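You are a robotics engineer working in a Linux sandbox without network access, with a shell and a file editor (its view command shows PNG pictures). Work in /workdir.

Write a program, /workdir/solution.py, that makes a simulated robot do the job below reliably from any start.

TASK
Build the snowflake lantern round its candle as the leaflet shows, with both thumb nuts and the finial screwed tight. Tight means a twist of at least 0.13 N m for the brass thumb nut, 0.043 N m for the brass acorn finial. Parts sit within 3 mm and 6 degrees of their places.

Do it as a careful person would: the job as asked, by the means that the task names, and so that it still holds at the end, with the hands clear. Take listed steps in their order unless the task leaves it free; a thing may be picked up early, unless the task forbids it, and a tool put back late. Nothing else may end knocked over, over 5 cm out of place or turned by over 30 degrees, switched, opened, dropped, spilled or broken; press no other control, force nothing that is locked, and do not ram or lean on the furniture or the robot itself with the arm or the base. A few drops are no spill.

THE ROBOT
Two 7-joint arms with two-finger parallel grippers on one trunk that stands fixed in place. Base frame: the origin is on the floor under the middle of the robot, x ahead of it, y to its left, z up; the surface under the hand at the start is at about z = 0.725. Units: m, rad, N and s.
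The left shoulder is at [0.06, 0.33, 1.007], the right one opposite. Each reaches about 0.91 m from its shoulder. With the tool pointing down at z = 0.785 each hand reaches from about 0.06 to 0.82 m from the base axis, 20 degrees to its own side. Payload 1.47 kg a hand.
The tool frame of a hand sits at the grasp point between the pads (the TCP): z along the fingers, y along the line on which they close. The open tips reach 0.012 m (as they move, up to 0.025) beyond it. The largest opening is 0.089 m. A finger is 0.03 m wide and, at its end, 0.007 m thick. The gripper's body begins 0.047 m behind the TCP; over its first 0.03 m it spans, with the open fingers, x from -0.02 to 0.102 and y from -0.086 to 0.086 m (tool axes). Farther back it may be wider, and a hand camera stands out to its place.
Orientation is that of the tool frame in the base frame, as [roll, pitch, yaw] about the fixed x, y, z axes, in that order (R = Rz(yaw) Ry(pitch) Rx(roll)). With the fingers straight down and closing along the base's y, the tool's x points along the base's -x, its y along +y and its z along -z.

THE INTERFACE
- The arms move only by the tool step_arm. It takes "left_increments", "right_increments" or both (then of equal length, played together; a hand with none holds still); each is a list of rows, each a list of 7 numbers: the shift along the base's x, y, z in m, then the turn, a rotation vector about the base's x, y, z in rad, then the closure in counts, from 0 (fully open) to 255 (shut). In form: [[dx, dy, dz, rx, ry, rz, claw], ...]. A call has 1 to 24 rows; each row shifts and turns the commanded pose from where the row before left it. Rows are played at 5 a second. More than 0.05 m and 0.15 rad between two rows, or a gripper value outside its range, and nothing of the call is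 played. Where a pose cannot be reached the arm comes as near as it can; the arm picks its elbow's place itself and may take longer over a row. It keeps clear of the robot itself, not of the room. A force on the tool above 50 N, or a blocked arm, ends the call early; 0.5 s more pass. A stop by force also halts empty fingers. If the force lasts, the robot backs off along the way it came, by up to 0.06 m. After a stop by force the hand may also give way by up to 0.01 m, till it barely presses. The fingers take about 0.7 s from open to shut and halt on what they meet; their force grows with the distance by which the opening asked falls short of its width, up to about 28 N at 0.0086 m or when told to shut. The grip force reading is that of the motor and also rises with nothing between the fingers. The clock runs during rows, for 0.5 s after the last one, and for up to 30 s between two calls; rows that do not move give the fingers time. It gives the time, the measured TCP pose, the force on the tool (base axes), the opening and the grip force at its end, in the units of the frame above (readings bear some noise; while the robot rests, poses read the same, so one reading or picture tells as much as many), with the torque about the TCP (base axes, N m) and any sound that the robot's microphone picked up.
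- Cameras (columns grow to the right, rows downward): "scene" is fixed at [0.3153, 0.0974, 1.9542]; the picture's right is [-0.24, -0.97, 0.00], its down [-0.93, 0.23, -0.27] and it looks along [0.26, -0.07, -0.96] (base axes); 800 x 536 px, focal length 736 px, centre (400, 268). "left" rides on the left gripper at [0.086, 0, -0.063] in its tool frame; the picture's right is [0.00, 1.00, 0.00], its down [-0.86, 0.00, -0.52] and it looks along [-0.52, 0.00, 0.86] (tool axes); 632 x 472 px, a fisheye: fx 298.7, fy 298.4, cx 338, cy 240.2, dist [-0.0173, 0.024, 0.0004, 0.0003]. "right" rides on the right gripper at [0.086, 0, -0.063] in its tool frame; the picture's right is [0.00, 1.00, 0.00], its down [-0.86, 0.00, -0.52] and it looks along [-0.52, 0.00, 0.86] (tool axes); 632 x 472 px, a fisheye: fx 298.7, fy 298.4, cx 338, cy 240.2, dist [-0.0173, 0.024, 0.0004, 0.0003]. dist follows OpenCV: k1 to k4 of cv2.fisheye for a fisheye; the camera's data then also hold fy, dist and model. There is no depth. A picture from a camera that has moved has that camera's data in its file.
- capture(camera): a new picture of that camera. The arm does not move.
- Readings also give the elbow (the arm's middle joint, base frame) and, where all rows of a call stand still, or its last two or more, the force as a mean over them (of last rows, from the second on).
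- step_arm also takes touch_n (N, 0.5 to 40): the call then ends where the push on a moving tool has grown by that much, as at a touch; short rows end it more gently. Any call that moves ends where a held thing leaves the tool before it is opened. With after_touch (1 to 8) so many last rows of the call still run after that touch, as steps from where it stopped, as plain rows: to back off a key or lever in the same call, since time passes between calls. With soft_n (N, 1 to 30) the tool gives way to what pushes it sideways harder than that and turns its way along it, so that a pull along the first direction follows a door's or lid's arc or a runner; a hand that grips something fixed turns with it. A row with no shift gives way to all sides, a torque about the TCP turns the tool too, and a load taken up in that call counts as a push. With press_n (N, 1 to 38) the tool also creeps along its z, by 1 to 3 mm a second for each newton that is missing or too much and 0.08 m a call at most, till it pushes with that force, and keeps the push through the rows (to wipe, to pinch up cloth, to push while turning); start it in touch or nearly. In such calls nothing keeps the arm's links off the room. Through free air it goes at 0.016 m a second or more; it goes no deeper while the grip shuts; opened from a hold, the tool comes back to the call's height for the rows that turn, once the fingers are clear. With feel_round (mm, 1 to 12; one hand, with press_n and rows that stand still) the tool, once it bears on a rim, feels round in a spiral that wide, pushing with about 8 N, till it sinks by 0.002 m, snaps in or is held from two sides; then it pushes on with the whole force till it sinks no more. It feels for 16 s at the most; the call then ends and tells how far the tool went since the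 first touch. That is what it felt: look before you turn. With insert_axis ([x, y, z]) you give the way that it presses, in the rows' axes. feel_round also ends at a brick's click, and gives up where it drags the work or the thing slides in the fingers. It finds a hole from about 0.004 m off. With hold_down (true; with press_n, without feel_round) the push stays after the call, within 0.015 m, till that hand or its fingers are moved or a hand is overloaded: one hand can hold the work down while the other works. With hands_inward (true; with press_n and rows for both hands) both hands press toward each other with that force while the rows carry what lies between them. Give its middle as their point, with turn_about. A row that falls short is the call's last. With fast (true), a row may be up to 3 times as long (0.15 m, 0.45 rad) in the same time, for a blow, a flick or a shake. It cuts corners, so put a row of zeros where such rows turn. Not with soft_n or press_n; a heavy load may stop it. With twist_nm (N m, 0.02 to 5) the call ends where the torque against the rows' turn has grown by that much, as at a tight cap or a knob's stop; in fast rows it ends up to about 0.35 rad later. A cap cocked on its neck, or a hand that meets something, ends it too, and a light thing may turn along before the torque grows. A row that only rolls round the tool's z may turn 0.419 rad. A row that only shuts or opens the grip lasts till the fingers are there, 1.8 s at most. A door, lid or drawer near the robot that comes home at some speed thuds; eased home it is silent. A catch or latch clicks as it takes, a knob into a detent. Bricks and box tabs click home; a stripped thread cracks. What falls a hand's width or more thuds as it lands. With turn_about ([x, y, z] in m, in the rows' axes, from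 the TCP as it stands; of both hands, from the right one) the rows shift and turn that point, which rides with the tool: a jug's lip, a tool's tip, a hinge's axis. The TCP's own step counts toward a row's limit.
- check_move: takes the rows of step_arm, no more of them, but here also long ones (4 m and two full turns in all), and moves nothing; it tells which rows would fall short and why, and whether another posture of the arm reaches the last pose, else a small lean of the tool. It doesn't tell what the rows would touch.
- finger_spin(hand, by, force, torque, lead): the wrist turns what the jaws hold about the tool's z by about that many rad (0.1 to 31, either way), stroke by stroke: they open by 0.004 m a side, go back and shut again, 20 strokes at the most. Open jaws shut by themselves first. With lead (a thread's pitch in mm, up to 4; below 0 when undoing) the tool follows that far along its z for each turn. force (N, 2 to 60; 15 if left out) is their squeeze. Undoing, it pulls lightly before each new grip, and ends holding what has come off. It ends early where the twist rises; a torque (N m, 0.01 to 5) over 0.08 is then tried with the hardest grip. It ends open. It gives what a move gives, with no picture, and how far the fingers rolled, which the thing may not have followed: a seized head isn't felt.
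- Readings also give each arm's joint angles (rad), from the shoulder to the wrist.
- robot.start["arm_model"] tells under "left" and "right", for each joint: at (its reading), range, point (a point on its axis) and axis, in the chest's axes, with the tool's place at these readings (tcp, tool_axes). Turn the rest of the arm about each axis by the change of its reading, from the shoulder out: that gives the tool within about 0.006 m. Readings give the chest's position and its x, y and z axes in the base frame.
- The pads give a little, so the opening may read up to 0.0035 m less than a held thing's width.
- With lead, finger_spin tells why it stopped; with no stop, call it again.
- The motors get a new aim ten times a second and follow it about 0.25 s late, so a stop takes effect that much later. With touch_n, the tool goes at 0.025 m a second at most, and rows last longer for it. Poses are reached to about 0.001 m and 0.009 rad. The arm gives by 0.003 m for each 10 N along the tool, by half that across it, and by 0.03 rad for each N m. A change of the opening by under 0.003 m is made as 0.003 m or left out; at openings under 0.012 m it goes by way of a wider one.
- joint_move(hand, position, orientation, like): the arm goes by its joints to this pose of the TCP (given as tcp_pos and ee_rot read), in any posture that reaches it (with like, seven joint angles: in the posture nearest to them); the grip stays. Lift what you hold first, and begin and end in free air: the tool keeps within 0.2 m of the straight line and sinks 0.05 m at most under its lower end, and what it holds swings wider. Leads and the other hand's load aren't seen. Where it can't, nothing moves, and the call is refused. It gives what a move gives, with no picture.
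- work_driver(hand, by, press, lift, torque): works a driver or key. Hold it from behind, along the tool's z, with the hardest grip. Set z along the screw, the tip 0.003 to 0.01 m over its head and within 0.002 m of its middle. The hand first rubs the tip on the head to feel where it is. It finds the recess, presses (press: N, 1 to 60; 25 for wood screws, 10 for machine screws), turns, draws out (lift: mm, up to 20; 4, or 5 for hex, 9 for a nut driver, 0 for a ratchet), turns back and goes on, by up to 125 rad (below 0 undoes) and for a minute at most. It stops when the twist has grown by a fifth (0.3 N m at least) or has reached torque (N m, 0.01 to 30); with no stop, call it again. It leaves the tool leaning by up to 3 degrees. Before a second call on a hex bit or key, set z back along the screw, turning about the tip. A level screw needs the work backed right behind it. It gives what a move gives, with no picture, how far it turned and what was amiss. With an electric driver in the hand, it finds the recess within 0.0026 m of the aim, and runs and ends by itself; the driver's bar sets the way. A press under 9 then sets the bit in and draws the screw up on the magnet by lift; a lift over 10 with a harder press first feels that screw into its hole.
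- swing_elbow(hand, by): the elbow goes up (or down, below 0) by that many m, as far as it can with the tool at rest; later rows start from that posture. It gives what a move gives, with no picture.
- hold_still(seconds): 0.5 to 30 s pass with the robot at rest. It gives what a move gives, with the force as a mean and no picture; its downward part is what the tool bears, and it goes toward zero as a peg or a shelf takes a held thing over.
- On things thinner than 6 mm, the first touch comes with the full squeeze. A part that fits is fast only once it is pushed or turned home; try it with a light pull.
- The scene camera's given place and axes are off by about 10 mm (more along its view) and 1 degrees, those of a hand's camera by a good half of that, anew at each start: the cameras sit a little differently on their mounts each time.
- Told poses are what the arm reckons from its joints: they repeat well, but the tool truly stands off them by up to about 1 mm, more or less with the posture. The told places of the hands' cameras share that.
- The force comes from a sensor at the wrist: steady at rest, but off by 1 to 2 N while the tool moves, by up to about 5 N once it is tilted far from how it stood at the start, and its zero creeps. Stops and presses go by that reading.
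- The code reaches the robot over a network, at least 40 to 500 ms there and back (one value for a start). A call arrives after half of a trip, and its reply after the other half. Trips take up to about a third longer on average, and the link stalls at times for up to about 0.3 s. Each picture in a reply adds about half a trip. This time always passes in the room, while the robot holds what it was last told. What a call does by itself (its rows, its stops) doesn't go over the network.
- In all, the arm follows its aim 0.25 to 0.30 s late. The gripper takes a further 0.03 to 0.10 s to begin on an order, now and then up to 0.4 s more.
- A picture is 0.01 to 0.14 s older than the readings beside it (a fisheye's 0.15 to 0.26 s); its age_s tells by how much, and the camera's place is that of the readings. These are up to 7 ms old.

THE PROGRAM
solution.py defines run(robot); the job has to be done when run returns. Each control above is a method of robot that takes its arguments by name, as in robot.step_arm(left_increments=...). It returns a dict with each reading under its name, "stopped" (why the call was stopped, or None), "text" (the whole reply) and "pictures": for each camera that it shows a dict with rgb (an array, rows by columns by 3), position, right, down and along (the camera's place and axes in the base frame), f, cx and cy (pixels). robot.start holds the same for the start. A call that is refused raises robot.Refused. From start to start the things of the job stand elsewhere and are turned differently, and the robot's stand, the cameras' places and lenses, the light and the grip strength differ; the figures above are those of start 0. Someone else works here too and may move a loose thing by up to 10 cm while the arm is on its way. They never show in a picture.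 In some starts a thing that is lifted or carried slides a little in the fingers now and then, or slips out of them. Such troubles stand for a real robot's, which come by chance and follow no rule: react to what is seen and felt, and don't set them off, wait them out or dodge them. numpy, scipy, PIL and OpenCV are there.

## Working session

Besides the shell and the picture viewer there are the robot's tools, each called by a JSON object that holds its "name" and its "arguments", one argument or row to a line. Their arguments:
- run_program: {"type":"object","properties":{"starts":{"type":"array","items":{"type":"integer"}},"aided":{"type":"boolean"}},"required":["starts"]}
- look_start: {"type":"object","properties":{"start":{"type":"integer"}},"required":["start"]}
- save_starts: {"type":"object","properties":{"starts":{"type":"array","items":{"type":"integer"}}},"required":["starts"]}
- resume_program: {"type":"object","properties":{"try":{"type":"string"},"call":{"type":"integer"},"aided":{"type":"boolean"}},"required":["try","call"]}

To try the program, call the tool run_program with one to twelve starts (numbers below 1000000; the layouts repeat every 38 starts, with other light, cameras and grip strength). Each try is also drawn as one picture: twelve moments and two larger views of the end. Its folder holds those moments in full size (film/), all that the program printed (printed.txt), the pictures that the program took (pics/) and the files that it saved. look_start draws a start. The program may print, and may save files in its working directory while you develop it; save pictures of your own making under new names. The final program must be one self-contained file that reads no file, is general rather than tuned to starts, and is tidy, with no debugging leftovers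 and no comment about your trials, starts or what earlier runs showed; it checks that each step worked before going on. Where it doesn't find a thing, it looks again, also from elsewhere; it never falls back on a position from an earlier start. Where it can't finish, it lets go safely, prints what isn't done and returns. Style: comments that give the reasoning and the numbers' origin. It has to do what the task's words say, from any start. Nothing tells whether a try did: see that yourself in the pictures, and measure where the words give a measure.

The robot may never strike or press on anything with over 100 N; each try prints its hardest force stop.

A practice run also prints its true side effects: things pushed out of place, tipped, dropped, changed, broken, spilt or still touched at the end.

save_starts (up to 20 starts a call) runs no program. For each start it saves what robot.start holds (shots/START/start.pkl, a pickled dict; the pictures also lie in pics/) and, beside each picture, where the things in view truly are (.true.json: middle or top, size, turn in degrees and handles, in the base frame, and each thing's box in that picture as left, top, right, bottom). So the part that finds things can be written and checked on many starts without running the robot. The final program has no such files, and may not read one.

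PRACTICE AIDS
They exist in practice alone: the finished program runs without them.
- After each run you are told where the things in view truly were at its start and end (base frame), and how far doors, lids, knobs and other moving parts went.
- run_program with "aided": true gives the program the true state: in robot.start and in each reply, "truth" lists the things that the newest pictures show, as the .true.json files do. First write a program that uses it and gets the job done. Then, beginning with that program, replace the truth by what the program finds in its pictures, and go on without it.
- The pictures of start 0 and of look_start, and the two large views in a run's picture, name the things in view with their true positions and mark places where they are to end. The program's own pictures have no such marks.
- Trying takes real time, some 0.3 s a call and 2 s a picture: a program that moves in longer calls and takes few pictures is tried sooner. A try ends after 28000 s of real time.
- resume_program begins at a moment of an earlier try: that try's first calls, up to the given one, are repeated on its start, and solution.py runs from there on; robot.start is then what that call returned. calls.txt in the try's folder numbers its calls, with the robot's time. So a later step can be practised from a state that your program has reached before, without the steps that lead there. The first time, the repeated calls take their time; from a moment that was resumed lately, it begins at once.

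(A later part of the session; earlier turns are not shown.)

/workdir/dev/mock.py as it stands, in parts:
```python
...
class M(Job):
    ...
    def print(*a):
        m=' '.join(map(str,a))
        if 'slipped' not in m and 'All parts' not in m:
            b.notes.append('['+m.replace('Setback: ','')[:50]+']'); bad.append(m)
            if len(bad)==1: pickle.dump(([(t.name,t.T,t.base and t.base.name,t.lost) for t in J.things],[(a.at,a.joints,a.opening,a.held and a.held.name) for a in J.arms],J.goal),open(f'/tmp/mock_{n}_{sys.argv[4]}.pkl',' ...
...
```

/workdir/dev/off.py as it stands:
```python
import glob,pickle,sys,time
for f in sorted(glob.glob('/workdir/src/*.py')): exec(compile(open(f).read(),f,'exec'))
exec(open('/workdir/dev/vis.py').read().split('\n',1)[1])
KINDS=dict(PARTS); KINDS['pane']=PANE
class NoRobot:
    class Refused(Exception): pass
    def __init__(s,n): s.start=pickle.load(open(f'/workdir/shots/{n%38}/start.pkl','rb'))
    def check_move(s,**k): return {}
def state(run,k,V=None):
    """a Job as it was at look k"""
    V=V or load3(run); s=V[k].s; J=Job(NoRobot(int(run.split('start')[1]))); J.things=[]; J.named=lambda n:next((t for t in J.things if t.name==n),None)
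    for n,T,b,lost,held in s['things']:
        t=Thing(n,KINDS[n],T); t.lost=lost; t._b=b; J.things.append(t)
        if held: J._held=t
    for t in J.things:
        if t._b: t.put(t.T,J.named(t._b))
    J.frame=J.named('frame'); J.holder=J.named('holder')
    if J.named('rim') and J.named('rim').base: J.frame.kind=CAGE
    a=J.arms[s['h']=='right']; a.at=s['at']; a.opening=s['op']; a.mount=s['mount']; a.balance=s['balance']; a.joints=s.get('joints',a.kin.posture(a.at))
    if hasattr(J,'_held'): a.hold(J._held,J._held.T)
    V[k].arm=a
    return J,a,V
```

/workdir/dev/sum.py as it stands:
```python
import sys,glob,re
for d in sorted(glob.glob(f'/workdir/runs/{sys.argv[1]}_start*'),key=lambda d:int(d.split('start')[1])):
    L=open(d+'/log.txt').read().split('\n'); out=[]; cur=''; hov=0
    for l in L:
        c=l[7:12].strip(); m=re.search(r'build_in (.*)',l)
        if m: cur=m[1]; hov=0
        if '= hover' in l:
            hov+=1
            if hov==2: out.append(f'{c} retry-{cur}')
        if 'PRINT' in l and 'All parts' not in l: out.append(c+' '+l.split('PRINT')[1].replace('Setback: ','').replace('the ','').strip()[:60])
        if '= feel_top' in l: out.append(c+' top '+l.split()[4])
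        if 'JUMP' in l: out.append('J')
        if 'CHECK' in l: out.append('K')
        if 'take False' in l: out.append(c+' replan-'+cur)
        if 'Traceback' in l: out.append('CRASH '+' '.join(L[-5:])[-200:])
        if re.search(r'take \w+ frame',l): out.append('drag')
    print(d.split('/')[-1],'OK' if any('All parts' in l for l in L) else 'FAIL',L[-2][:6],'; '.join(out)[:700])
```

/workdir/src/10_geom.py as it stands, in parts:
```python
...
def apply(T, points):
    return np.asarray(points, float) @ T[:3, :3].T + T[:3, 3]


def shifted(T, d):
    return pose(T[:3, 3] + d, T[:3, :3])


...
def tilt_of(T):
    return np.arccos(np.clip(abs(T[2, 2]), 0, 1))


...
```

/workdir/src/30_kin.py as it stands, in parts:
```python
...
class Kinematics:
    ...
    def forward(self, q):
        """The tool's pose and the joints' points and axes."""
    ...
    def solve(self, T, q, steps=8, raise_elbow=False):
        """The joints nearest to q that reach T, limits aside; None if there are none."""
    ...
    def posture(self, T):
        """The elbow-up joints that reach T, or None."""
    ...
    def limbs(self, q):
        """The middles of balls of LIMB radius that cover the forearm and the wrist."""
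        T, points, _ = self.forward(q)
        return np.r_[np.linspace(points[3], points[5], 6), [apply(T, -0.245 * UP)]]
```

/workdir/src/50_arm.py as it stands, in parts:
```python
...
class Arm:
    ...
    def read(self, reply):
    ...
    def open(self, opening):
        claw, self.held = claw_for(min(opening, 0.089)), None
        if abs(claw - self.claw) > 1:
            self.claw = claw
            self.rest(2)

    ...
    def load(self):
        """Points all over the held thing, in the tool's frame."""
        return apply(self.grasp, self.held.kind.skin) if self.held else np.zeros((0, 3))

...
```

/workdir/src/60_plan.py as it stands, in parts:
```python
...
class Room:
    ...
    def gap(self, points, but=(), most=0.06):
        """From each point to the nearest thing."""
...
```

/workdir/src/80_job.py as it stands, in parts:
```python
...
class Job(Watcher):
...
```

{"name": "run_program", "arguments": {
  "starts": [21,22,23,24,25,26,27,28,29,30,31,32],
  "aided": true
}}

```text
start 21: the program ran to its end; ended at 1371 s after 533 calls; force stops 0; side effects: none; picture: runs/032_start21/film.png
truly, at the start (base frame, m): red lantern frame middle [0.555, -0.173, 0.81], turned -156.0 degrees; cream church candle middle [0.717, -0.29, 0.772], turned -87.0 degrees; snowflake pane middle [0.46, 0.079, 0.793], turned -111.0 degrees; snowflake pane middle [0.505, 0.062, 0.793], turned -111.0 degrees; snowflake pane middle [0.546, 0.047, 0.793], turned -111.0 degrees; snowflake pane middle [0.591, 0.03, 0.793], turned -111.0 degrees; red top rim middle [0.672, -0.411, 0.731], turned 84.0 degrees; green lantern roof middle [0.673, 0.298, 0.761], turned -62.0 degrees; brass thumb nut middle [0.695, -0.539, 0.732], turned -176.0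 degrees; brass thumb nut middle [0.382, -0.275, 0.732], turned -161.0 degrees; brass acorn finial middle [0.887, 0.128, 0.737], turned 125.0 degrees; pane holder middle [0.526, 0.054, 0.739], turned -111.0 degrees
truly, at the end (base frame, m): red lantern frame middle [0.557, -0.165, 0.81], turned -162.0 degrees; cream church candle middle [0.558, -0.165, 0.785], turned -72.0 degrees; snowflake pane middle [0.503, -0.182, 0.807], turned -72.0 degrees; snowflake pane middle [0.541, -0.111, 0.807], turned -162.0 degrees; snowflake pane middle [0.574, -0.219, 0.807], turned -162.0 degrees; snowflake pane middle [0.611, -0.148, 0.807], turned 108.0 degrees; red top rim middle [0.557, -0.164, 0.877], turned 17.0 degrees; green lantern roof middle [0.557, -0.164, 0.911], turned 108.0 degrees; brass thumb nut middle [0.594, -0.095, 0.89], turned 17.0 degrees; brass thumb nut middle [0.521, -0.235, 0.89], turned -52.0 degrees; brass acorn finial middle [0.557, -0.164, 0.955], turned -33.0 degrees

start 22: the program ran to its end; ended at 1292 s after 489 calls; force stops 0; side effects: none; picture: runs/032_start22/film.png
truly, at the start (base frame, m): red lantern frame middle [0.557, -0.053, 0.81], turned -86.0 degrees; cream church candle middle [0.531, -0.23, 0.772], turned -9.0 degrees; snowflake pane middle [0.52, 0.111, 0.793], turned -91.0 degrees; snowflake pane middle [0.568, 0.11, 0.793], turned -91.0 degrees; snowflake pane middle [0.611, 0.109, 0.793], turned -91.0 degrees; snowflake pane middle [0.659, 0.108, 0.793], turned -91.0 degrees; red top rim middle [0.738, -0.32, 0.731], turned -114.0 degrees; green lantern roof middle [0.699, 0.34, 0.761], turned 42.0 degrees; brass thumb nut middle [0.397, -0.095, 0.732], turned -82.0 degrees; brass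 thumb nut middle [0.668, -0.11, 0.732], turned 131.0 degrees; brass acorn finial middle [0.515, 0.307, 0.737], turned 28.0 degrees; pane holder middle [0.589, 0.109, 0.739], turned -91.0 degrees
truly, at the end (base frame, m): red lantern frame middle [0.554, -0.05, 0.81], turned -86.0 degrees; snowflake pane middle [0.558, -0.106, 0.807], turned -176.0 degrees; snowflake pane middle [0.55, 0.005, 0.807], turned 4.0 degrees; snowflake pane middle [0.499, -0.054, 0.807], turned -86.0 degrees; red top rim middle [0.554, -0.049, 0.877], turned 94.0 degrees; green lantern roof middle [0.554, -0.049, 0.911], turned -86.0 degrees; brass thumb nut middle [0.495, 0.002, 0.89], turned -180.0 degrees; brass thumb nut middle [0.614, -0.102, 0.89], turned 96.0 degrees; brass acorn finial middle [0.554, -0.049, 0.955], turned -141.0 degrees

start 23: the program ran to its end; ended at 1611 s after 648 calls; force stops 0; side effects: none; picture: runs/032_start23/film.png
truly, at the start (base frame, m): red lantern frame middle [0.606, 0.064, 0.81], turned -93.0 degrees; cream church candle middle [0.557, -0.095, 0.772], turned -97.0 degrees; snowflake pane middle [0.435, 0.239, 0.793], turned -71.0 degrees; snowflake pane middle [0.48, 0.255, 0.793], turned -71.0 degrees; snowflake pane middle [0.522, 0.27, 0.793], turned -71.0 degrees; snowflake pane middle [0.567, 0.286, 0.793], turned -71.0 degrees; red top rim middle [0.716, -0.331, 0.731], turned 39.0 degrees; green lantern roof middle [0.766, 0.464, 0.761], turned 57.0 degrees; brass thumb nut middle [0.71, 0.196, 0.732], turned -160.0 degrees; brass thumb nut middle [0.71, -0.077, 0.732], turned -167.0 degrees; brass acorn finial middle [0.709, 0.315, 0.737], turned 103.0 degrees; pane holder middle [0.501, 0.263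, 0.739], turned -71.0 degrees
truly, at the end (base frame, m): red lantern frame middle [0.605, 0.066, 0.81], turned -93.0 degrees; snowflake pane middle [0.55, 0.068, 0.807], turned -93.0 degrees; red top rim middle [0.605, 0.065, 0.877], turned 88.0 degrees; green lantern roof middle [0.605, 0.064, 0.911], turned 178.0 degrees; brass thumb nut middle [0.552, 0.124, 0.89], turned 92.0 degrees; brass thumb nut middle [0.659, 0.007, 0.89], turned -26.0 degrees; brass acorn finial middle [0.605, 0.064, 0.955], turned 63.0 degrees

start 24: the program ran to its end; ended at 1198 s after 469 calls; force stops 0; side effects: none; picture: runs/032_start24/film.png
truly, at the start (base frame, m): red lantern frame middle [0.651, -0.048, 0.81], turned -88.0 degrees; cream church candle middle [0.72, -0.216, 0.772], turned 5.0 degrees; snowflake pane middle [0.565, 0.125, 0.793], turned -85.0 degrees; snowflake pane middle [0.612, 0.129, 0.793], turned -85.0 degrees; snowflake pane middle [0.656, 0.132, 0.793], turned -85.0 degrees; snowflake pane middle [0.704, 0.137, 0.793], turned -85.0 degrees; red top rim middle [0.707, -0.388, 0.731], turned 79.0 degrees; green lantern roof middle [0.669, 0.417, 0.761], turned -64.0 degrees; brass thumb nut middle [0.625, -0.192, 0.732], turned 57.0 degrees; brass thumb nut middle [0.447, -0.292, 0.732], turned -168.0 degrees; brass acorn finial middle [0.515, -0.005, 0.737], turned 177.0 degrees; pane holder middle [0.634, 0.131, 0.739], turned -85.0 degrees
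truly, at the end (base frame, m): red lantern frame middle [0.417, -0.095, 0.81], turned -90.0 degrees; cream church candle middle [0.416, -0.096, 0.785], turned -96.0 degrees; snowflake pane middle [0.418, -0.039, 0.807], turned 180.0 degrees; snowflake pane middle [0.36, -0.095, 0.807], turned 89.0 degrees; snowflake pane middle [0.416, -0.152, 0.807], turned 180.0 degrees; red top rim middle [0.418, -0.095, 0.877], turned -90.0 degrees; green lantern roof middle [0.417, -0.095, 0.911], turned 0.0 degrees; brass thumb nut middle [0.472, -0.152, 0.89], turned 65.0 degrees; brass thumb nut middle [0.361, -0.039, 0.89], turned 61.0 degrees; brass acorn finial middle [0.417, -0.095, 0.955], turned -126.0 degrees

start 25: the program ran to its end; ended at 1081 s after 399 calls; force stops 0; side effects: none; picture: runs/032_start25/film.png
truly, at the start (base frame, m): red lantern frame middle [0.528, -0.025, 0.81], turned -80.0 degrees; cream church candle middle [0.559, -0.254, 0.772], turned -122.0 degrees; snowflake pane middle [0.571, 0.178, 0.793], turned -90.0 degrees; snowflake pane middle [0.619, 0.178, 0.793], turned -90.0 degrees; snowflake pane middle [0.663, 0.177, 0.793], turned -90.0 degrees; snowflake pane middle [0.711, 0.177, 0.793], turned -90.0 degrees; red top rim middle [0.721, -0.389, 0.731], turned 171.0 degrees; green lantern roof middle [0.681, 0.418, 0.761], turned -15.0 degrees; brass thumb nut middle [0.651, 0.074, 0.732], turned -47.0 degrees; brass thumb nut middle [0.57, -0.157, 0.732], turned -102.0 degrees; brass acorn finial middle [0.46, 0.28, 0.737], turned 175.0 degrees; pane holder middle [0.641, 0.177, 0.739], turned -90.0 degrees
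truly, at the end (base frame, m): red lantern frame middle [0.527, -0.025, 0.81], turned -80.0 degrees; cream church candle middle [0.527, -0.025, 0.785], turned -91.0 degrees; snowflake pane middle [0.517, 0.03, 0.807], turned -170.0 degrees; snowflake pane middle [0.472, -0.034, 0.807], turned -80.0 degrees; snowflake pane middle [0.582, -0.017, 0.807], turned 100.0 degrees; snowflake pane middle [0.537, -0.08, 0.807], turned 10.0 degrees; red top rim middle [0.528, -0.026, 0.877], turned 100.0 degrees; green lantern roof middle [0.528, -0.026, 0.911], turned 100.0 degrees; brass thumb nut middle [0.462, 0.02, 0.89], turned -75.0 degrees; brass thumb nut middle [0.592, -0.071, 0.89], turned -129.0 degrees; brass acorn finial middle [0.528, -0.026, 0.955], turned -167.0 degrees

start 26: the program ran to its end; ended at 1167 s after 480 calls; force stops 0; side effects: none; picture: runs/032_start26/film.png
truly, at the start (base frame, m): red lantern frame middle [0.427, 0.013, 0.81], turned -76.0 degrees; cream church candle middle [0.592, -0.047, 0.772], turned 150.0 degrees; snowflake pane middle [0.563, 0.239, 0.793], turned -98.0 degrees; snowflake pane middle [0.61, 0.232, 0.793], turned -98.0 degrees; snowflake pane middle [0.654, 0.225, 0.793], turned -98.0 degrees; snowflake pane middle [0.701, 0.218, 0.793], turned -98.0 degrees; red top rim middle [0.823, -0.279, 0.731], turned 3.0 degrees; green lantern roof middle [0.615, 0.398, 0.761], turned -42.0 degrees; brass thumb nut middle [0.702, -0.029, 0.732], turned 1.0 degrees; brass thumb nut middle [0.62, -0.108, 0.732], turned 174.0 degrees; brass acorn finial middle [0.464, 0.236, 0.737], turned -156.0 degrees
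truly, at the end (base frame, m): red lantern frame middle [0.426, 0.014, 0.81], turned -77.0 degrees; cream church candle middle [0.426, 0.013, 0.785], turned 135.0 degrees; snowflake pane middle [0.413, 0.068, 0.807], turned -167.0 degrees; snowflake pane middle [0.371, 0.001, 0.807], turned -77.0 degrees; snowflake pane middle [0.48, 0.027, 0.807], turned -77.0 degrees; snowflake pane middle [0.439, -0.04, 0.807], turned -166.0 degrees; red top rim middle [0.425, 0.014, 0.877], turned -77.0 degrees; green lantern roof middle [0.425, 0.014, 0.911], turned -77.0 degrees; brass thumb nut middle [0.493, -0.028, 0.89], turned -92.0 degrees; brass thumb nut middle [0.359, 0.055, 0.89], turned -62.0 degrees; brass acorn finial middle [0.425, 0.014, 0.955], turned -121.0 degrees

start 27: the program ran to its end; ended at 1106 s after 402 calls; force stops 0; side effects: none; picture: runs/032_start27/film.png
truly, at the start (base frame, m): red lantern frame middle [0.462, 0.001, 0.81], turned -155.0 degrees; cream church candle middle [0.648, -0.204, 0.772], turned 117.0 degrees; snowflake pane middle [0.574, 0.183, 0.793], turned -90.0 degrees; snowflake pane middle [0.622, 0.183, 0.793], turned -90.0 degrees; snowflake pane middle [0.666, 0.182, 0.793], turned -90.0 degrees; snowflake pane middle [0.714, 0.182, 0.793], turned -90.0 degrees; red top rim middle [0.707, -0.404, 0.731], turned 75.0 degrees; green lantern roof middle [0.69, 0.341, 0.761], turned -1.0 degrees; brass thumb nut middle [0.708, -0.049, 0.732], turned 71.0 degrees; brass thumb nut middle [0.383, -0.138, 0.732], turned 155.0 degrees; brass acorn finial middle [0.424, 0.154, 0.737], turned -165.0 degrees
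truly, at the end (base frame, m): red lantern frame middle [0.463, 0.003, 0.81], turned -156.0 degrees; cream church candle middle [0.463, 0.002, 0.785], turned 39.0 degrees; snowflake pane middle [0.441, 0.053, 0.807], turned 24.0 degrees; snowflake pane middle [0.412, -0.02, 0.807], turned -66.0 degrees; snowflake pane middle [0.514, 0.026, 0.807], turned -66.0 degrees; snowflake pane middle [0.486, -0.049, 0.807], turned 24.0 degrees; red top rim middle [0.463, 0.003, 0.877], turned 24.0 degrees; green lantern roof middle [0.463, 0.003, 0.911], turned -66.0 degrees; brass thumb nut middle [0.492, 0.077, 0.89], turned -132.0 degrees; brass thumb nut middle [0.435, -0.071, 0.89], turned 126.0 degrees; brass acorn finial middle [0.463, 0.003, 0.955], turned 38.0 degrees

start 28: the program ran to its end; ended at 1437 s after 545 calls; force stops 0; side effects: none; picture: runs/032_start28/film.png
truly, at the start (base frame, m): red lantern frame middle [0.6, 0.03, 0.81], turned -111.0 degrees; cream church candle middle [0.496, -0.146, 0.772], turned 166.0 degrees; snowflake pane middle [0.46, 0.28, 0.793], turned -111.0 degrees; snowflake pane middle [0.505, 0.263, 0.793], turned -111.0 degrees; snowflake pane middle [0.546, 0.248, 0.793], turned -111.0 degrees; snowflake pane middle [0.591, 0.231, 0.793], turned -111.0 degrees; red top rim middle [0.711, -0.352, 0.731], turned -68.0 degrees; green lantern roof middle [0.809, 0.406, 0.761], turned -75.0 degrees; brass thumb nut middle [0.754, -0.104, 0.732], turned 83.0 degrees; brass thumb nut middle [0.58, -0.156, 0.732], turned -57.0 degrees; brass acorn finial middle [0.732, 0.174, 0.737], turned -150.0 degrees; pane holder middle [0.526, 0.255, 0.739], turned -111.0 degrees
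truly, at the end (base frame, m): red lantern frame middle [0.599, 0.029, 0.81], turned -111.0 degrees; cream church candle middle [0.6, 0.029, 0.785], turned 12.0 degrees; snowflake pane middle [0.651, 0.008, 0.807], turned -112.0 degrees; snowflake pane middle [0.547, 0.049, 0.807], turned -112.0 degrees; snowflake pane middle [0.62, 0.081, 0.807], turned -21.0 degrees; snowflake pane middle [0.579, -0.023, 0.807], turned -21.0 degrees; red top rim middle [0.6, 0.029, 0.877], turned -112.0 degrees; green lantern roof middle [0.599, 0.029, 0.911], turned -21.0 degrees; brass thumb nut middle [0.631, -0.044, 0.89], turned -107.0 degrees; brass thumb nut middle [0.568, 0.102, 0.89], turned -130.0 degrees; brass acorn finial middle [0.599, 0.029, 0.955], turned 39.0 degrees

start 29: the program ran to its end; ended at 1466 s after 524 calls; force stops 0; side effects: none; picture: runs/032_start29/film.png
truly, at the start (base frame, m): red lantern frame middle [0.705, -0.123, 0.81], turned 92.0 degrees; cream church candle middle [0.521, -0.053, 0.772], turned 160.0 degrees; snowflake pane middle [0.562, 0.066, 0.793], turned -82.0 degrees; snowflake pane middle [0.61, 0.073, 0.793], turned -82.0 degrees; snowflake pane middle [0.653, 0.079, 0.793], turned -82.0 degrees; snowflake pane middle [0.7, 0.086, 0.793], turned -82.0 degrees; red top rim middle [0.688, -0.454, 0.731], turned 26.0 degrees; green lantern roof middle [0.839, 0.243, 0.761], turned 145.0 degrees; brass thumb nut middle [0.593, -0.247, 0.732], turned -177.0 degrees; brass thumb nut middle [0.492, -0.315, 0.732], turned -8.0 degrees; brass acorn finial middle [0.68, 0.277, 0.737], turned 30.0 degrees
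truly, at the end (base frame, m): red lantern frame middle [0.412, -0.121, 0.81], turned 93.0 degrees; cream church candle middle [0.412, -0.122, 0.785], turned -69.0 degrees; snowflake pane middle [0.41, -0.065, 0.807], turned 3.0 degrees; snowflake pane middle [0.356, -0.125, 0.807], turned -87.0 degrees; snowflake pane middle [0.469, -0.119, 0.807], turned -87.0 degrees; snowflake pane middle [0.416, -0.177, 0.807], turned 3.0 degrees; red top rim middle [0.413, -0.122, 0.877], turned 94.0 degrees; green lantern roof middle [0.413, -0.123, 0.911], turned -86.0 degrees; brass thumb nut middle [0.472, -0.174, 0.89], turned 96.0 degrees; brass thumb nut middle [0.353, -0.069, 0.89], turned -36.0 degrees; brass acorn finial middle [0.413, -0.123, 0.955], turned -2.0 degrees

start 30: the program ran to its end; ended at 1412 s after 570 calls; force stops 0; side effects: none; picture: runs/032_start30/film.png
truly, at the start (base frame, m): red lantern frame middle [0.507, -0.183, 0.81], turned 75.0 degrees; cream church candle middle [0.558, -0.353, 0.772], turned 34.0 degrees; snowflake pane middle [0.567, 0.045, 0.793], turned -100.0 degrees; snowflake pane middle [0.614, 0.037, 0.793], turned -100.0 degrees; snowflake pane middle [0.658, 0.03, 0.793], turned -100.0 degrees; snowflake pane middle [0.705, 0.022, 0.793], turned -100.0 degrees; red top rim middle [0.721, -0.486, 0.731], turned 2.0 degrees; green lantern roof middle [0.705, 0.261, 0.761], turned -49.0 degrees; brass thumb nut middle [0.702, -0.084, 0.732], turned -177.0 degrees; brass thumb nut middle [0.694, -0.246, 0.732], turned -15.0 degrees; brass acorn finial middle [0.483, 0.004, 0.737], turned -154.0 degrees
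truly, at the end (base frame, m): red lantern frame middle [0.507, -0.183, 0.81], turned 75.0 degrees; cream church candle middle [0.507, -0.182, 0.785], turned 110.0 degrees; snowflake pane middle [0.492, -0.237, 0.807], turned 165.0 degrees; snowflake pane middle [0.561, -0.197, 0.807], turned 75.0 degrees; snowflake pane middle [0.522, -0.129, 0.807], turned -15.0 degrees; snowflake pane middle [0.453, -0.17, 0.807], turned 75.0 degrees; red top rim middle [0.507, -0.182, 0.877], turned -105.0 degrees; green lantern roof middle [0.506, -0.182, 0.911], turned 75.0 degrees; brass thumb nut middle [0.547, -0.252, 0.89], turned -21.0 degrees; brass thumb nut middle [0.467, -0.115, 0.89], turned -140.0 degrees; brass acorn finial middle [0.506, -0.182, 0.955], turned -172.0 degrees

start 31: the program ran to its end; ended at 1165 s after 454 calls; force stops 0; side effects: none; picture: runs/032_start31/film.png
truly, at the start (base frame, m): red lantern frame middle [0.516, -0.094, 0.81], turned -160.0 degrees; cream church candle middle [0.454, -0.352, 0.772], turned 123.0 degrees; snowflake pane middle [0.584, 0.121, 0.793], turned -99.0 degrees; snowflake pane middle [0.632, 0.113, 0.793], turned -99.0 degrees; snowflake pane middle [0.675, 0.106, 0.793], turned -99.0 degrees; snowflake pane middle [0.722, 0.098, 0.793], turned -99.0 degrees; red top rim middle [0.731, -0.37, 0.731], turned -123.0 degrees; green lantern roof middle [0.49, 0.316, 0.761], turned 74.0 degrees; brass thumb nut middle [0.589, -0.243, 0.732], turned -100.0 degrees; brass thumb nut middle [0.653, -0.148, 0.732], turned 21.0 degrees; brass acorn finial middle [0.694, 0.298, 0.737], turned 52.0 degrees
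truly, at the end (base frame, m): red lantern frame middle [0.517, -0.091, 0.81], turned -161.0 degrees; cream church candle middle [0.516, -0.092, 0.785], turned -125.0 degrees; snowflake pane middle [0.569, -0.073, 0.807], turned -71.0 degrees; snowflake pane middle [0.464, -0.109, 0.807], turned -71.0 degrees; snowflake pane middle [0.498, -0.038, 0.807], turned -161.0 degrees; red top rim middle [0.517, -0.092, 0.877], turned 20.0 degrees; green lantern roof middle [0.517, -0.093, 0.911], turned 110.0 degrees; brass thumb nut middle [0.551, -0.02, 0.89], turned -109.0 degrees; brass thumb nut middle [0.482, -0.163, 0.89], turned -63.0 degrees; brass acorn finial middle [0.517, -0.093, 0.955], turned -149.0 degrees

start 32: the program ran to its end; ended at 1322 s after 548 calls; force stops 0; side effects: none; picture: runs/032_start32/film.png
truly, at the start (base frame, m): red lantern frame middle [0.561, 0.012, 0.81], turned -86.0 degrees; cream church candle middle [0.66, -0.175, 0.772], turned 139.0 degrees; snowflake pane middle [0.467, 0.238, 0.793], turned -95.0 degrees; snowflake pane middle [0.515, 0.234, 0.793], turned -95.0 degrees; snowflake pane middle [0.558, 0.229, 0.793], turned -95.0 degrees; snowflake pane middle [0.606, 0.225, 0.793], turned -95.0 degrees; red top rim middle [0.758, -0.327, 0.731], turned -93.0 degrees; green lantern roof middle [0.624, 0.472, 0.761], turned 89.0 degrees; brass thumb nut middle [0.74, -0.133, 0.732], turned 111.0 degrees; brass thumb nut middle [0.392, -0.236, 0.732], turned 100.0 degrees; brass acorn finial middle [0.554, 0.349, 0.737], turned -3.0 degrees; pane holder middle [0.536, 0.232, 0.739], turned -95.0 degrees
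truly, at the end (base frame, m): red lantern frame middle [0.554, 0.014, 0.81], turned -87.0 degrees; cream church candle middle [0.555, 0.013, 0.785], turned -53.0 degrees; snowflake pane middle [0.611, 0.017, 0.807], turned -87.0 degrees; snowflake pane middle [0.498, 0.012, 0.807], turned -88.0 degrees; snowflake pane middle [0.551, 0.071, 0.807], turned 3.0 degrees; red top rim middle [0.553, 0.015, 0.877], turned -88.0 degrees; green lantern roof middle [0.553, 0.015, 0.911], turned -177.0 degrees; brass thumb nut middle [0.613, -0.039, 0.89], turned 94.0 degrees; brass acorn finial middle [0.553, 0.015, 0.955], turned -178.0 degrees
```

```bash
cd /workdir; python dev/sum.py 032
```

```text
032_start21 OK 1371.0 c95 retry-candle; c384 replan-roof; J; J; c475 right arm was stopped: stopped in row 6 (right hand): arm wa
032_start22 OK 1291.9 c131 retry-pane; c168 retry-pane; c401 retry-roof; c469 retry-finial
032_start23 OK 1610.9 c165 top -0.0013; c267 replan-other nut; c270 replan-other nut; c321 nut slipped out of fingers; c417 nut slipped out of fingers; c451 nut is not where it was
032_start24 OK 1198.1 drag; c260 retry-pane; c449 retry-finial
032_start25 OK 1081.2 
032_start26 OK 1167.5 c94 retry-candle; c128 retry-pane; c189 retry-pane; c237 retry-pane; c299 retry-rim; c354 replan-other nut; c357 replan-other nut
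032_start27 OK 1105.8 
032_start28 OK 1436.4 c126 retry-pane; c137 top -0.0006; c163 retry-pane; c178 top -0.0007; c241 top -0.0007; J; c453 no free way for right arm; J; c454 no free way for right arm
032_start29 OK 1466.0 drag; c170 retry-pane; c206 retry-pane; c251 retry-pane; c285 retry-pane
032_start30 OK 1411.6 c79 candle slipped out of fingers; c189 retry-pane; c238 top -0.0000; c294 retry-rim; c408 replan-roof; c411 replan-roof; c426 roof slipped out of fingers
032_start31 OK 1165.3 c224 retry-pane; c383 retry-roof
032_start32 OK 1321.8 c217 top -0.0007; c239 rim slipped out of fingers; c298 retry-rim; c415 replan-roof; J; c464 no free way for right arm; J; c465 no free way for right arm
```

```bash
cd /workdir; grep -E '= see .* frame|build_in' runs/032_start21/log.txt | cut -c1-120; grep -E ' c4(6[5-9]|7[0-9]|8[0-3]) ' runs/032_start21/log.txt | cut -c1-330
```

```text
 122.8 c65   build_in candle
 155.5 c83     = see 0.0016 frame <0.5543 -0.1726 0.7250 y24.0 t0.0> ttilt 0 err [-0.7, 0.4, -12.0] yaw -0.0 
 185.9 c99   build_in pane
 211.1 c117    = see 0.0005 frame <0.5547 -0.1726 0.7250 y24.1 t0.0> ttilt 0 err [-0.3, 0.4, -12.0] yaw 0.1 
 235.4 c126  build_in pane
 257.6 c141    = see 0.0015 frame <0.5542 -0.1734 0.7250 y23.8 t0.0> ttilt 0 err [-0.8, -0.4, -12.0] yaw -0.2 
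 287.0 c154  build_in pane
 310.4 c172    = see 0.0015 frame <0.5538 -0.1726 0.7250 y24.2 t0.0> ttilt 0 err [-1.2, 0.4, -12.0] yaw 0.2 
 339.7 c185  build_in pane
 362.9 c203    = see 0.0015 frame <0.5546 -0.1735 0.7250 y24.0 t0.0> ttilt 0 err [-0.4, -0.5, -12.0] yaw -0.0 
 392.1 c216  build_in rim
 414.1 c230    = see 0.0020 frame <0.5539 -0.1719 0.7250 y23.8 t0.0> ttilt 0 err [-1.1, 1.1, -12.0] yaw -0.2 
 430.1 c240  build_in other nut
 459.8 c259    = see 0.0004 frame <0.5540 -0.1719 0.7250 y23.7 t0.0> ttilt 0 err [-1.0, 1.1, -6.0] yaw -0.3 
 649.2 c281  build_in nut
 737.4 c329    = see 0.0049 frame <0.5543 -0.1687 0.7250 y22.7 t0.0> ttilt 0 err [-0.7, 1.3, -6.0] yaw -0.3 
 902.7 c351  build_in roof
1052.1 c433    = see 0.0020 frame <0.5540 -0.1699 0.7250 y22.3 t0.0> ttilt 0 err [0.0, 1.1, -6.0] yaw 0.3 
1065.3 c440  build_in finial
1140.8 c475  build_in finial
1197.5 c509    = see 0.0159 frame <0.5570 -0.1635 0.7250 y17.5 t0.0> ttilt 0 err [0.0, 1.5, -6.0] yaw -0.5 
1201.7 c512    = see 0.0007 frame <0.5565 -0.1633 0.7250 y17.6 t0.0> ttilt 0 err [-0.5, 1.7, -6.0] yaw -0.4 
1116.7 c465     swing_elbow {'hand': 'left', 'by': 0.04084621250130338}
1131.0 c470    JUMP [-0.6309379948544221, -0.35808005252669506, 0.0, 2.1318191744970987, -0.00010846299042669608, 1.3692907722253587, -1.5718725343554036] -> [-0.606, -0.358, -0.024, 2.131, -0.005, 1.372, -1.564] None [0.3604, -0.5506, 1.0599] [0.3614, -0.55, 1.0599]
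1138.2 c474     look 57 right <0.6331 0.1771 0.8166 y65.1 t45.7>
1138.2 c474    = see 0.0138 finial <0.6504 0.2431 0.7348 y-94.5 t85.3> ttilt 85 err [-1.1, 0.0, 0.4] yaw 22.5 
1140.8 c475    STOP in row 6 (right hand): the arm was blocked (forearm on somethi [0.6346, 0.1916, 0.8183] [0.6, 1.0, 0.2] [-0.12, 0.01, 0.03] {'the right forearm leant on something, up to 56 N': '', 'hardest press of base, trunk or arm so far': '56 N', 'stops so far': 1}
1140.8 c475  PRINT Setback: the right arm was stopped: stopped in row 6 (right hand): the arm was blocked (forearm on something outside); the commanded pose is now the measured one
1140.8 c475  recover
1140.8 c475  build_in finial
1140.8 c475   take right finial <0.6478 0.2099 0.7559 y85.5 t45.8>
1140.8 c475    park left
1145.9 c476    swing_elbow {'hand': 'right', 'by': 0.15249951355582825}
1147.4 c479     look 58 right <0.6452 0.1772 0.8173 y85.4 t45.8>
1147.4 c479    = see 0.0005 finial <0.6500 0.2432 0.7348 y-93.8 t85.3> ttilt 85 err [-1.3, 0.2, 0.4] yaw 23.2 
1149.4 c481     look 59 right <0.6452 0.1788 0.7874 y86.1 t45.8>
1149.4 c481    = see 0.0002 finial <0.6499 0.2434 0.7348 y-93.5 t85.3> ttilt 85 err [-1.3, 0.3, 0.4] yaw 23.5 
```

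```bash
cd /workdir; grep -E ' c4(4[6-9]|5[0-9]|6[0-2]) ' runs/032_start28/log.txt | cut -c1-330; grep -E ' c4(5[6-9]|6[0-9]|7[0-2]) ' runs/032_start32/log.txt | cut -c1-330; grep -E '= see .* frame|build_in' runs/032_start32/log.txt | cut -c1-120
```

```text
1120.2 c446     STOP in row 10 (left hand): the force on the tool changed by as muc [0.3757, 0.041, 0.7555] [0.3, -0.8, -0.2] [0.11, 0.03, 0.01] {}
1120.2 c446    = lower True (0.0160)<0.3757 0.0410 0.7555 y-179.2 t0.2>[ 0.3 -0.8 -0.2] foot 0.7351 
1123.2 c448   take right finial <0.3807 0.0410 0.7564 y0.8 t17.2>
1123.2 c448    park left
1137.7 c453    JUMP [-0.631110841290437, -0.36664882953258204, 0.0, 2.139826905711782, -6.05340827601014e-05, 1.3682971759733855, -1.5732143244060413] -> [-0.595, -0.367, -0.03, 2.14, -0.01, 1.37, -1.562] None [0.3596, -0.5486, 1.0595] [0.3595, -0.549, 1.0595]
1137.7 c453  PRINT Setback: no free way for the right arm
1137.7 c453  recover
1137.7 c453  build_in finial
1137.7 c453   take right finial <0.3807 0.0410 0.7564 y0.8 t17.2>
1137.7 c453    park left
1139.6 c454    JUMP [-0.6300811079390639, -0.36717712877981706, 0.0, 2.1402716455181254, -6.0524990005662713e-05, 1.3683807158762866, -1.5721845866204696] -> [-0.593, -0.367, -0.031, 2.14, -0.01, 1.37, -1.562] None [0.3595, -0.5487, 1.0596] [0.3596, -0.5486, 1.0595]
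1139.6 c454  PRINT Setback: no free way for the right arm
1139.6 c454  recover
1139.6 c454  build_in finial
1139.6 c454   take right finial <0.3746 0.0409 0.7573 y-179.2 t0.0>
1139.6 c454    park left
1146.1 c457     look 54 right <0.3732 0.0423 0.8321 y-179.0 t0.1>
1146.1 c457    = see 0.0031 finial <0.3533 0.0432 0.7348 y1.4 t85.3> ttilt 85 err [0.4, -0.3, -0.6] yaw -13.6 
1148.1 c459     look 55 right <0.3757 0.0432 0.8018 y-178.5 t0.2>
1148.1 c459    = see 0.0002 finial <0.3533 0.0434 0.7348 y1.2 t85.3> ttilt 85 err [0.4, -0.2, -0.6] yaw -13.8 
1017.3 c456     STOP in row 9 (left hand): the force on the tool changed by as much [0.3344, 0.0391, 0.7565] [-0.1, 0.3, 0.0] [-0.04, -0.02, 0.0] {}
1017.3 c456    = lower True (0.0160)<0.3344 0.0391 0.7565 y176.4 t0.3>[-0.1  0.3  0. ] foot 0.7359 
1019.9 c458   take right finial <0.3386 0.0388 0.7564 y-3.7 t17.2>
1019.9 c458    park left
1033.5 c463    swing_elbow {'hand': 'right', 'by': 0.02}
1034.7 c464    JUMP [-0.6326494234482108, -0.3654389022759257, 0.0, 2.1418303248328043, 5.293034639531444e-06, 1.365227713108811, -1.5696912084707988] -> [-0.586, -0.368, -0.037, 2.145, -0.016, 1.363, -1.555] None [0.3594, -0.5494, 1.0586] [0.3594, -0.5496, 1.0585]
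1034.7 c464  PRINT Setback: no free way for the right arm
1034.7 c464  recover
1034.7 c464  build_in finial
1034.7 c464   take right finial <0.3386 0.0388 0.7564 y-3.7 t17.2>
1034.7 c464    park left
1036.3 c465    JUMP [-0.6322149793949408, -0.3658359463688352, 0.0, 2.141880209134945, 5.275288826360324e-06, 1.3655748582754195, -1.5692567469770786] -> [-0.585, -0.368, -0.038, 2.143, -0.017, 1.363, -1.555] None [0.3593, -0.5496, 1.0587] [0.3594, -0.5494, 1.0586]
1036.3 c465  PRINT Setback: no free way for the right arm
1036.3 c465  recover
1036.3 c465  build_in finial
1036.3 c465   take right finial <0.3325 0.0392 0.7573 y176.3 t0.0>
1036.3 c465    park left
1042.4 c468     look 60 right <0.3313 0.0397 0.8328 y176.5 t0.4>
1042.4 c468    = see 0.0038 finial <0.3115 0.0381 0.7348 y-5.2 t85.3> ttilt 85 err [0.6, -0.6, -0.6] yaw 16.8 
1043.9 c470     look 61 right <0.3340 0.0354 0.8016 y174.7 t0.3>
1043.9 c470    = see 0.0004 finial <0.3117 0.0380 0.7348 y-5.5 t85.3> ttilt 85 err [0.7, -0.8, -0.6] yaw 16.5 
 114.8 c65   build_in candle
 152.8 c87     = see 0.0010 frame <0.5607 0.0112 0.7250 y94.4 t0.0> ttilt 0 err [-0.3, -0.8, -12.0] yaw 0.4 
 171.9 c96   build_in pane
 204.1 c118    = see 0.0012 frame <0.5600 0.0116 0.7250 y94.2 t0.0> ttilt 0 err [-1.0, -0.4, -12.0] yaw 0.2 
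 228.1 c128  build_in pane
 248.3 c143    = see 0.0004 frame <0.5598 0.0115 0.7250 y94.3 t0.0> ttilt 0 err [-0.2, 0.5, -12.0] yaw 0.3 
 273.4 c154  build_in pane
 295.0 c172    = see 0.0011 frame <0.5599 0.0124 0.7250 y94.2 t0.0> ttilt 0 err [-0.1, 0.4, -12.0] yaw 0.2 
 322.1 c185  build_in pane
 342.8 c203    = see 0.0016 frame <0.5605 0.0113 0.7250 y94.4 t0.0> ttilt 0 err [0.5, -0.7, -12.0] yaw 0.4 
 376.4 c218  build_in rim
 443.9 c267  build_in rim
 482.4 c284    = see 0.0012 frame <0.5589 0.0122 0.7250 y94.1 t0.0> ttilt 0 err [-1.1, 0.2, -12.0] yaw 0.1 
 506.4 c303  build_in other nut
 538.1 c325    = see 0.0006 frame <0.5589 0.0119 0.7250 y94.2 t0.0> ttilt 0 err [-1.1, -0.1, -6.0] yaw 0.2 
 695.3 c343  build_in nut
 761.5 c385    = see 0.0021 frame <0.5603 0.0115 0.7250 y94.6 t0.0> ttilt 0 err [-1.7, 0.5, -6.0] yaw -0.4 
 942.6 c406  build_in roof
 974.8 c429    = see 0.0115 frame <0.5532 0.0146 0.7250 y92.5 t0.0> ttilt 0 err [-0.8, 0.6, -6.0] yaw -0.5 
 976.4 c432    = see 0.0004 frame <0.5533 0.0146 0.7250 y92.6 t0.0> ttilt 0 err [-0.7, 0.6, -6.0] yaw -0.4 
 987.3 c438  build_in finial
1034.7 c464  build_in finial
1036.3 c465  build_in finial
1126.6 c525    = see 0.0002 frame <0.5533 0.0144 0.7250 y92.6 t0.0> ttilt 0 err [-0.7, 0.4, -6.0] yaw -0.4 
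```

```bash
cd /workdir; sed -n 40,110p src/30_kin.py; cat > dev/t32.py <<'E'
exec(open('/workdir/dev/off.py').read())
np.set_printoptions(precision=3,suppress=True,linewidth=160)
J,a,V=state('032_start21',57)
q=a.kin.posture(a.at); print(a.joints,q); print(a.kin.forward(a.joints)[1][3],a.kin.forward(q)[1][3])
for x in (a.joints,q):
    L=a.kin.limbs(x); print(J.gap(L,most=.3), L[J.gap(L,most=.3).argmin()])
T=shifted(a.at,[.0015,.0145,.0017]); x=a.kin.solve(T,a.joints); L=a.kin.limbs(x); print(J.gap(L,most=.3)); print(a.kin.forward(x)[1])
# how far the elbow is from the planned one at all looks
import glob
D=[]
for d in sorted(glob.glob('/workdir/runs/032_*')):
    f=open(d+'/shots.pkl','rb'); J=Job(NoRobot(int(d.split('start')[1])))
    while True:
        try: s=pickle.load(f)
        except EOFError: break
        a=J.arms[s['h']=='right']; q=a.kin.posture(s['at'])
        if q is not None: D.append((np.linalg.norm(a.kin.forward(q)[1][3]-a.kin.forward(s['joints'])[1][3]),(a.kin.forward(q)[1][3]-a.kin.forward(s['joints'])[1][3])[2],np.degrees(tilt_of(s['at']))))
D=np.array(D); print(len(D),np.percentile(D[:,0],[50,75,90,97,100]),np.percentile(D[:,1],[50,75,90,97,100])); print(D[D[:,2]>30])
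E
python dev/t32.py
```

```text
        self.skew = np.cross(np.eye(3)[None], self.axes[:, None])

    def forward(self, q):
        """The tool's pose and the joints' points and axes."""
        d = (q - self.at)[:, None, None]
        turns = np.eye(3) + np.sin(d) * self.skew + (1 - np.cos(d)) * self.skew @ self.skew
        R, p, points, axes = np.eye(3), np.zeros(3), np.empty((7, 3)), np.empty((7, 3))
        for i in range(7):
            points[i], axes[i] = R @ self.points[i] + p, R @ self.axes[i]
            R = R @ turns[i]
            p = points[i] - R @ self.points[i]
        return pose(p, R) @ self.tcp, points, axes

    def solve(self, T, q, steps=8, raise_elbow=False):
        """The joints nearest to q that reach T, limits aside; None if there are none."""
        q = np.array(q, float)
        for _ in range(steps):
            now, points, axes = self.forward(q)
            error = np.r_[T[:3, 3] - now[:3, 3], .3 * rotvec(T[:3, :3] @ now[:3, :3].T)]
            if np.linalg.norm(error) < .3 * MM:
                return q
            J = np.c_[np.cross(axes, now[:3, 3] - points), .3 * axes].T
            if raise_elbow:   # with the third joint at zero the elbow stands straight up
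                J[:, 2] = 0
            step = J.T @ np.linalg.solve(J @ J.T + 1e-5 * np.eye(6), error)
            q += step / max(1, abs(step).max() / .4)
        return None

    def slack(self, q):
        """How far the joints are from their ends, in rad. Past 2.75 the elbow folds the hand into the arm."""
        return min((q - self.range[:, 0]).min(), (self.range[:, 1] - q).min(), 2.75 - q[3])

    def stretch(self, q):
        points = self.forward(q)[1]
        return np.linalg.norm(points[5] - points[1])

    def posture(self, T):
        """The elbow-up joints that reach T, or None."""
        side, out = np.sign(self.axes[0, 2]), T[:3, 3] - 0.247 * T[:3, 2] - self.shoulder
        if np.linalg.norm(out) > 0.74:   # upper arm, forearm and wrist offset add up to 0.725 m
            return None
        azimuth = np.arctan2(out[1], out[0])
        seed = [side * azimuth, .5, 0, 1.6, 0, 1.1, -side * (np.pi + yaw_and_lean(T)[0] - azimuth)]
        q = self.solve(T, seed, 20, raise_elbow=True)
        return None if q is None else np.r_[q[:6], wrap(q[6])]

    def follow(self, q, poses):
        """The joints along a path, or None; like the robot, it takes the least joint motion."""
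        trail, least = [], min(.03, self.slack(q) - .05)   # a path may begin with a joint at its end
        for T in poses:
            q = self.solve(T, q)
            if q is None or self.slack(q) < least:
                return None
            trail.append(q)
        return trail

    def limbs(self, q):
        """The middles of balls of LIMB radius that cover the forearm and the wrist."""
        T, points, _ = self.forward(q)
        return np.r_[np.linspace(points[3], points[5], 6), [apply(T, -0.245 * UP)]]


[ 0.129  1.077  0.698  1.482 -0.572  0.094 -0.271] [ 0.723  0.888  0.     1.396  1.239  0.302 -1.52 ]
[ 0.33  -0.261  1.111] [ 0.255 -0.158  1.151]
[0.278 0.216 0.157 0.11  0.096 0.097 0.14 ] [ 0.48  -0.068  0.971]
[0.3   0.283 0.236 0.203 0.192 0.185 0.14 ] [0.558 0.019 0.988]
[0.272 0.21  0.154 0.113 0.106 0.108 0.152]
[[ 0.06  -0.33   1.007]
 [ 0.06  -0.33   1.007]
 [ 0.317 -0.286  1.141]
 [ 0.329 -0.25   1.105]
 [ 0.519 -0.006  0.938]
 [ 0.519 -0.006  0.938]
 [ 0.589  0.095  0.923]]
749 [0.017 0.035 0.06  0.088 0.158] [0.001 0.004 0.011 0.023 0.064]
[[ 0.039  0.003 42.972]
 [ 0.037  0.002 43.087]
 [ 0.099  0.02  43.088]
 [ 0.134  0.041 45.723]
 [ 0.049  0.006 45.78 ]
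 [ 0.05   0.007 45.779]
 [ 0.024  0.005 39.706]
 [ 0.028  0.002 45.894]
 [ 0.029  0.002 45.894]
 [ 0.021  0.001 45.894]
 [ 0.041  0.006 45.894]
 [ 0.038  0.005 45.894]
 [ 0.061  0.021 39.879]
 [ 0.001 -0.    31.513]
 [ 0.073  0.016 65.088]
 [ 0.057  0.007 64.974]
 [ 0.048  0.004 65.318]
 [ 0.071  0.009 65.489]
 [ 0.044  0.004 45.722]
 [ 0.046  0.005 45.722]
 [ 0.072  0.009 39.42 ]
 [ 0.004  0.    31.513]
 [ 0.005  0.    31.399]
 [ 0.071  0.009 53.916]
 [ 0.03   0.002 31.398]
 [ 0.032  0.002 31.515]
 [ 0.009  0.    31.571]
 [ 0.039  0.004 31.399]
 [ 0.038  0.004 31.513]
 [ 0.078  0.01  53.629]
 [ 0.084  0.022 65.203]
 [ 0.09   0.02  65.604]
 [ 0.051  0.007 31.513]
 [ 0.052  0.008 31.341]
 [ 0.026  0.001 53.802]]
```

```bash
cd /workdir; cat > dev/t32.py <<'E'
exec(open('/workdir/dev/off.py').read())
np.set_printoptions(precision=3,suppress=True,linewidth=160)
J,a,V=state('032_start21',57)
T=shifted(a.at,[.0015,.0145,.0017]); x=a.kin.solve(T,a.joints); P,pts,ax=a.kin.forward(x); print(x); print(pts); print(ax)
F=np.array([np.cross(ax[5],ax[4]),ax[5],ax[4]])
print('elbow in link5',F@(pts[3]-pts[5]), 'j7',F@(pts[6]-pts[5]),'tcp',F@(P[:3,3]-pts[5]))
allp=np.concatenate([apply(t.T,t.kind.skin) for t in J.things if t is J.frame or t.base is J.frame]); L=(allp-pts[5])@F.T
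d=np.hypot(L[:,0],L[:,1])+np.maximum(0,L[:,2])+np.maximum(0,-L[:,2]-.34)
for k in np.argsort(d)[:8]: print(allp[k],L[k],d[k])
E
python dev/t32.py; ls runs/032_start21 runs/032_start21/film; ls runs/032_start21/pics | head -5
```

```text
[ 0.17   1.096  0.688  1.424 -0.564  0.116 -0.263]
[[ 0.06  -0.33   1.007]
 [ 0.06  -0.33   1.007]
 [ 0.317 -0.286  1.141]
 [ 0.329 -0.25   1.105]
 [ 0.519 -0.006  0.938]
 [ 0.519 -0.006  0.938]
 [ 0.589  0.095  0.923]]
[[ 0.     0.     1.   ]
 [-0.169  0.986  0.   ]
 [ 0.877  0.151  0.457]
 [-0.417  0.712  0.565]
 [ 0.366  0.7   -0.613]
 [-0.797  0.576  0.182]
 [ 0.308  0.647 -0.698]]
elbow in link5 [ 0.066  0.041 -0.342] j7 [-0.064  0.     0.105] tcp [-0.047  0.     0.254]
[ 0.571 -0.091  0.897] [ 0.042 -0.098 -0.016] 0.10649967750065979
[ 0.53  -0.13   0.913] [ 0.066 -0.085 -0.067] 0.10733886512256004
[ 0.545 -0.097  0.883] [ 0.068 -0.083 -0.021] 0.10733913497845282
[ 0.545 -0.097  0.883] [ 0.068 -0.083 -0.021] 0.10733913497845286
[ 0.518 -0.135  0.913] [ 0.074 -0.078 -0.075] 0.10736469978680697
[ 0.533 -0.102  0.883] [ 0.076 -0.076 -0.028] 0.10762179335067937
[ 0.533 -0.102  0.883] [ 0.076 -0.076 -0.028] 0.10762179335067941
[ 0.557 -0.092  0.883] [ 0.06  -0.09  -0.013] 0.10803346739118368
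runs/032_start21:
calls.txt
film
film.png
log.txt
pics
printed.txt
shots.pkl
solution.py

runs/032_start21/film:
00_0s.png
01_40s.png
02_85s.png
03_124s.png
04_181s.png
05_258s.png
06_324s.png
07_446s.png
08_719s.png
09_1001s.png
10_1169s.png
11_1371s.png
000_left.json
000_left.png
000_right.json
000_right.png
000_scene.json
```

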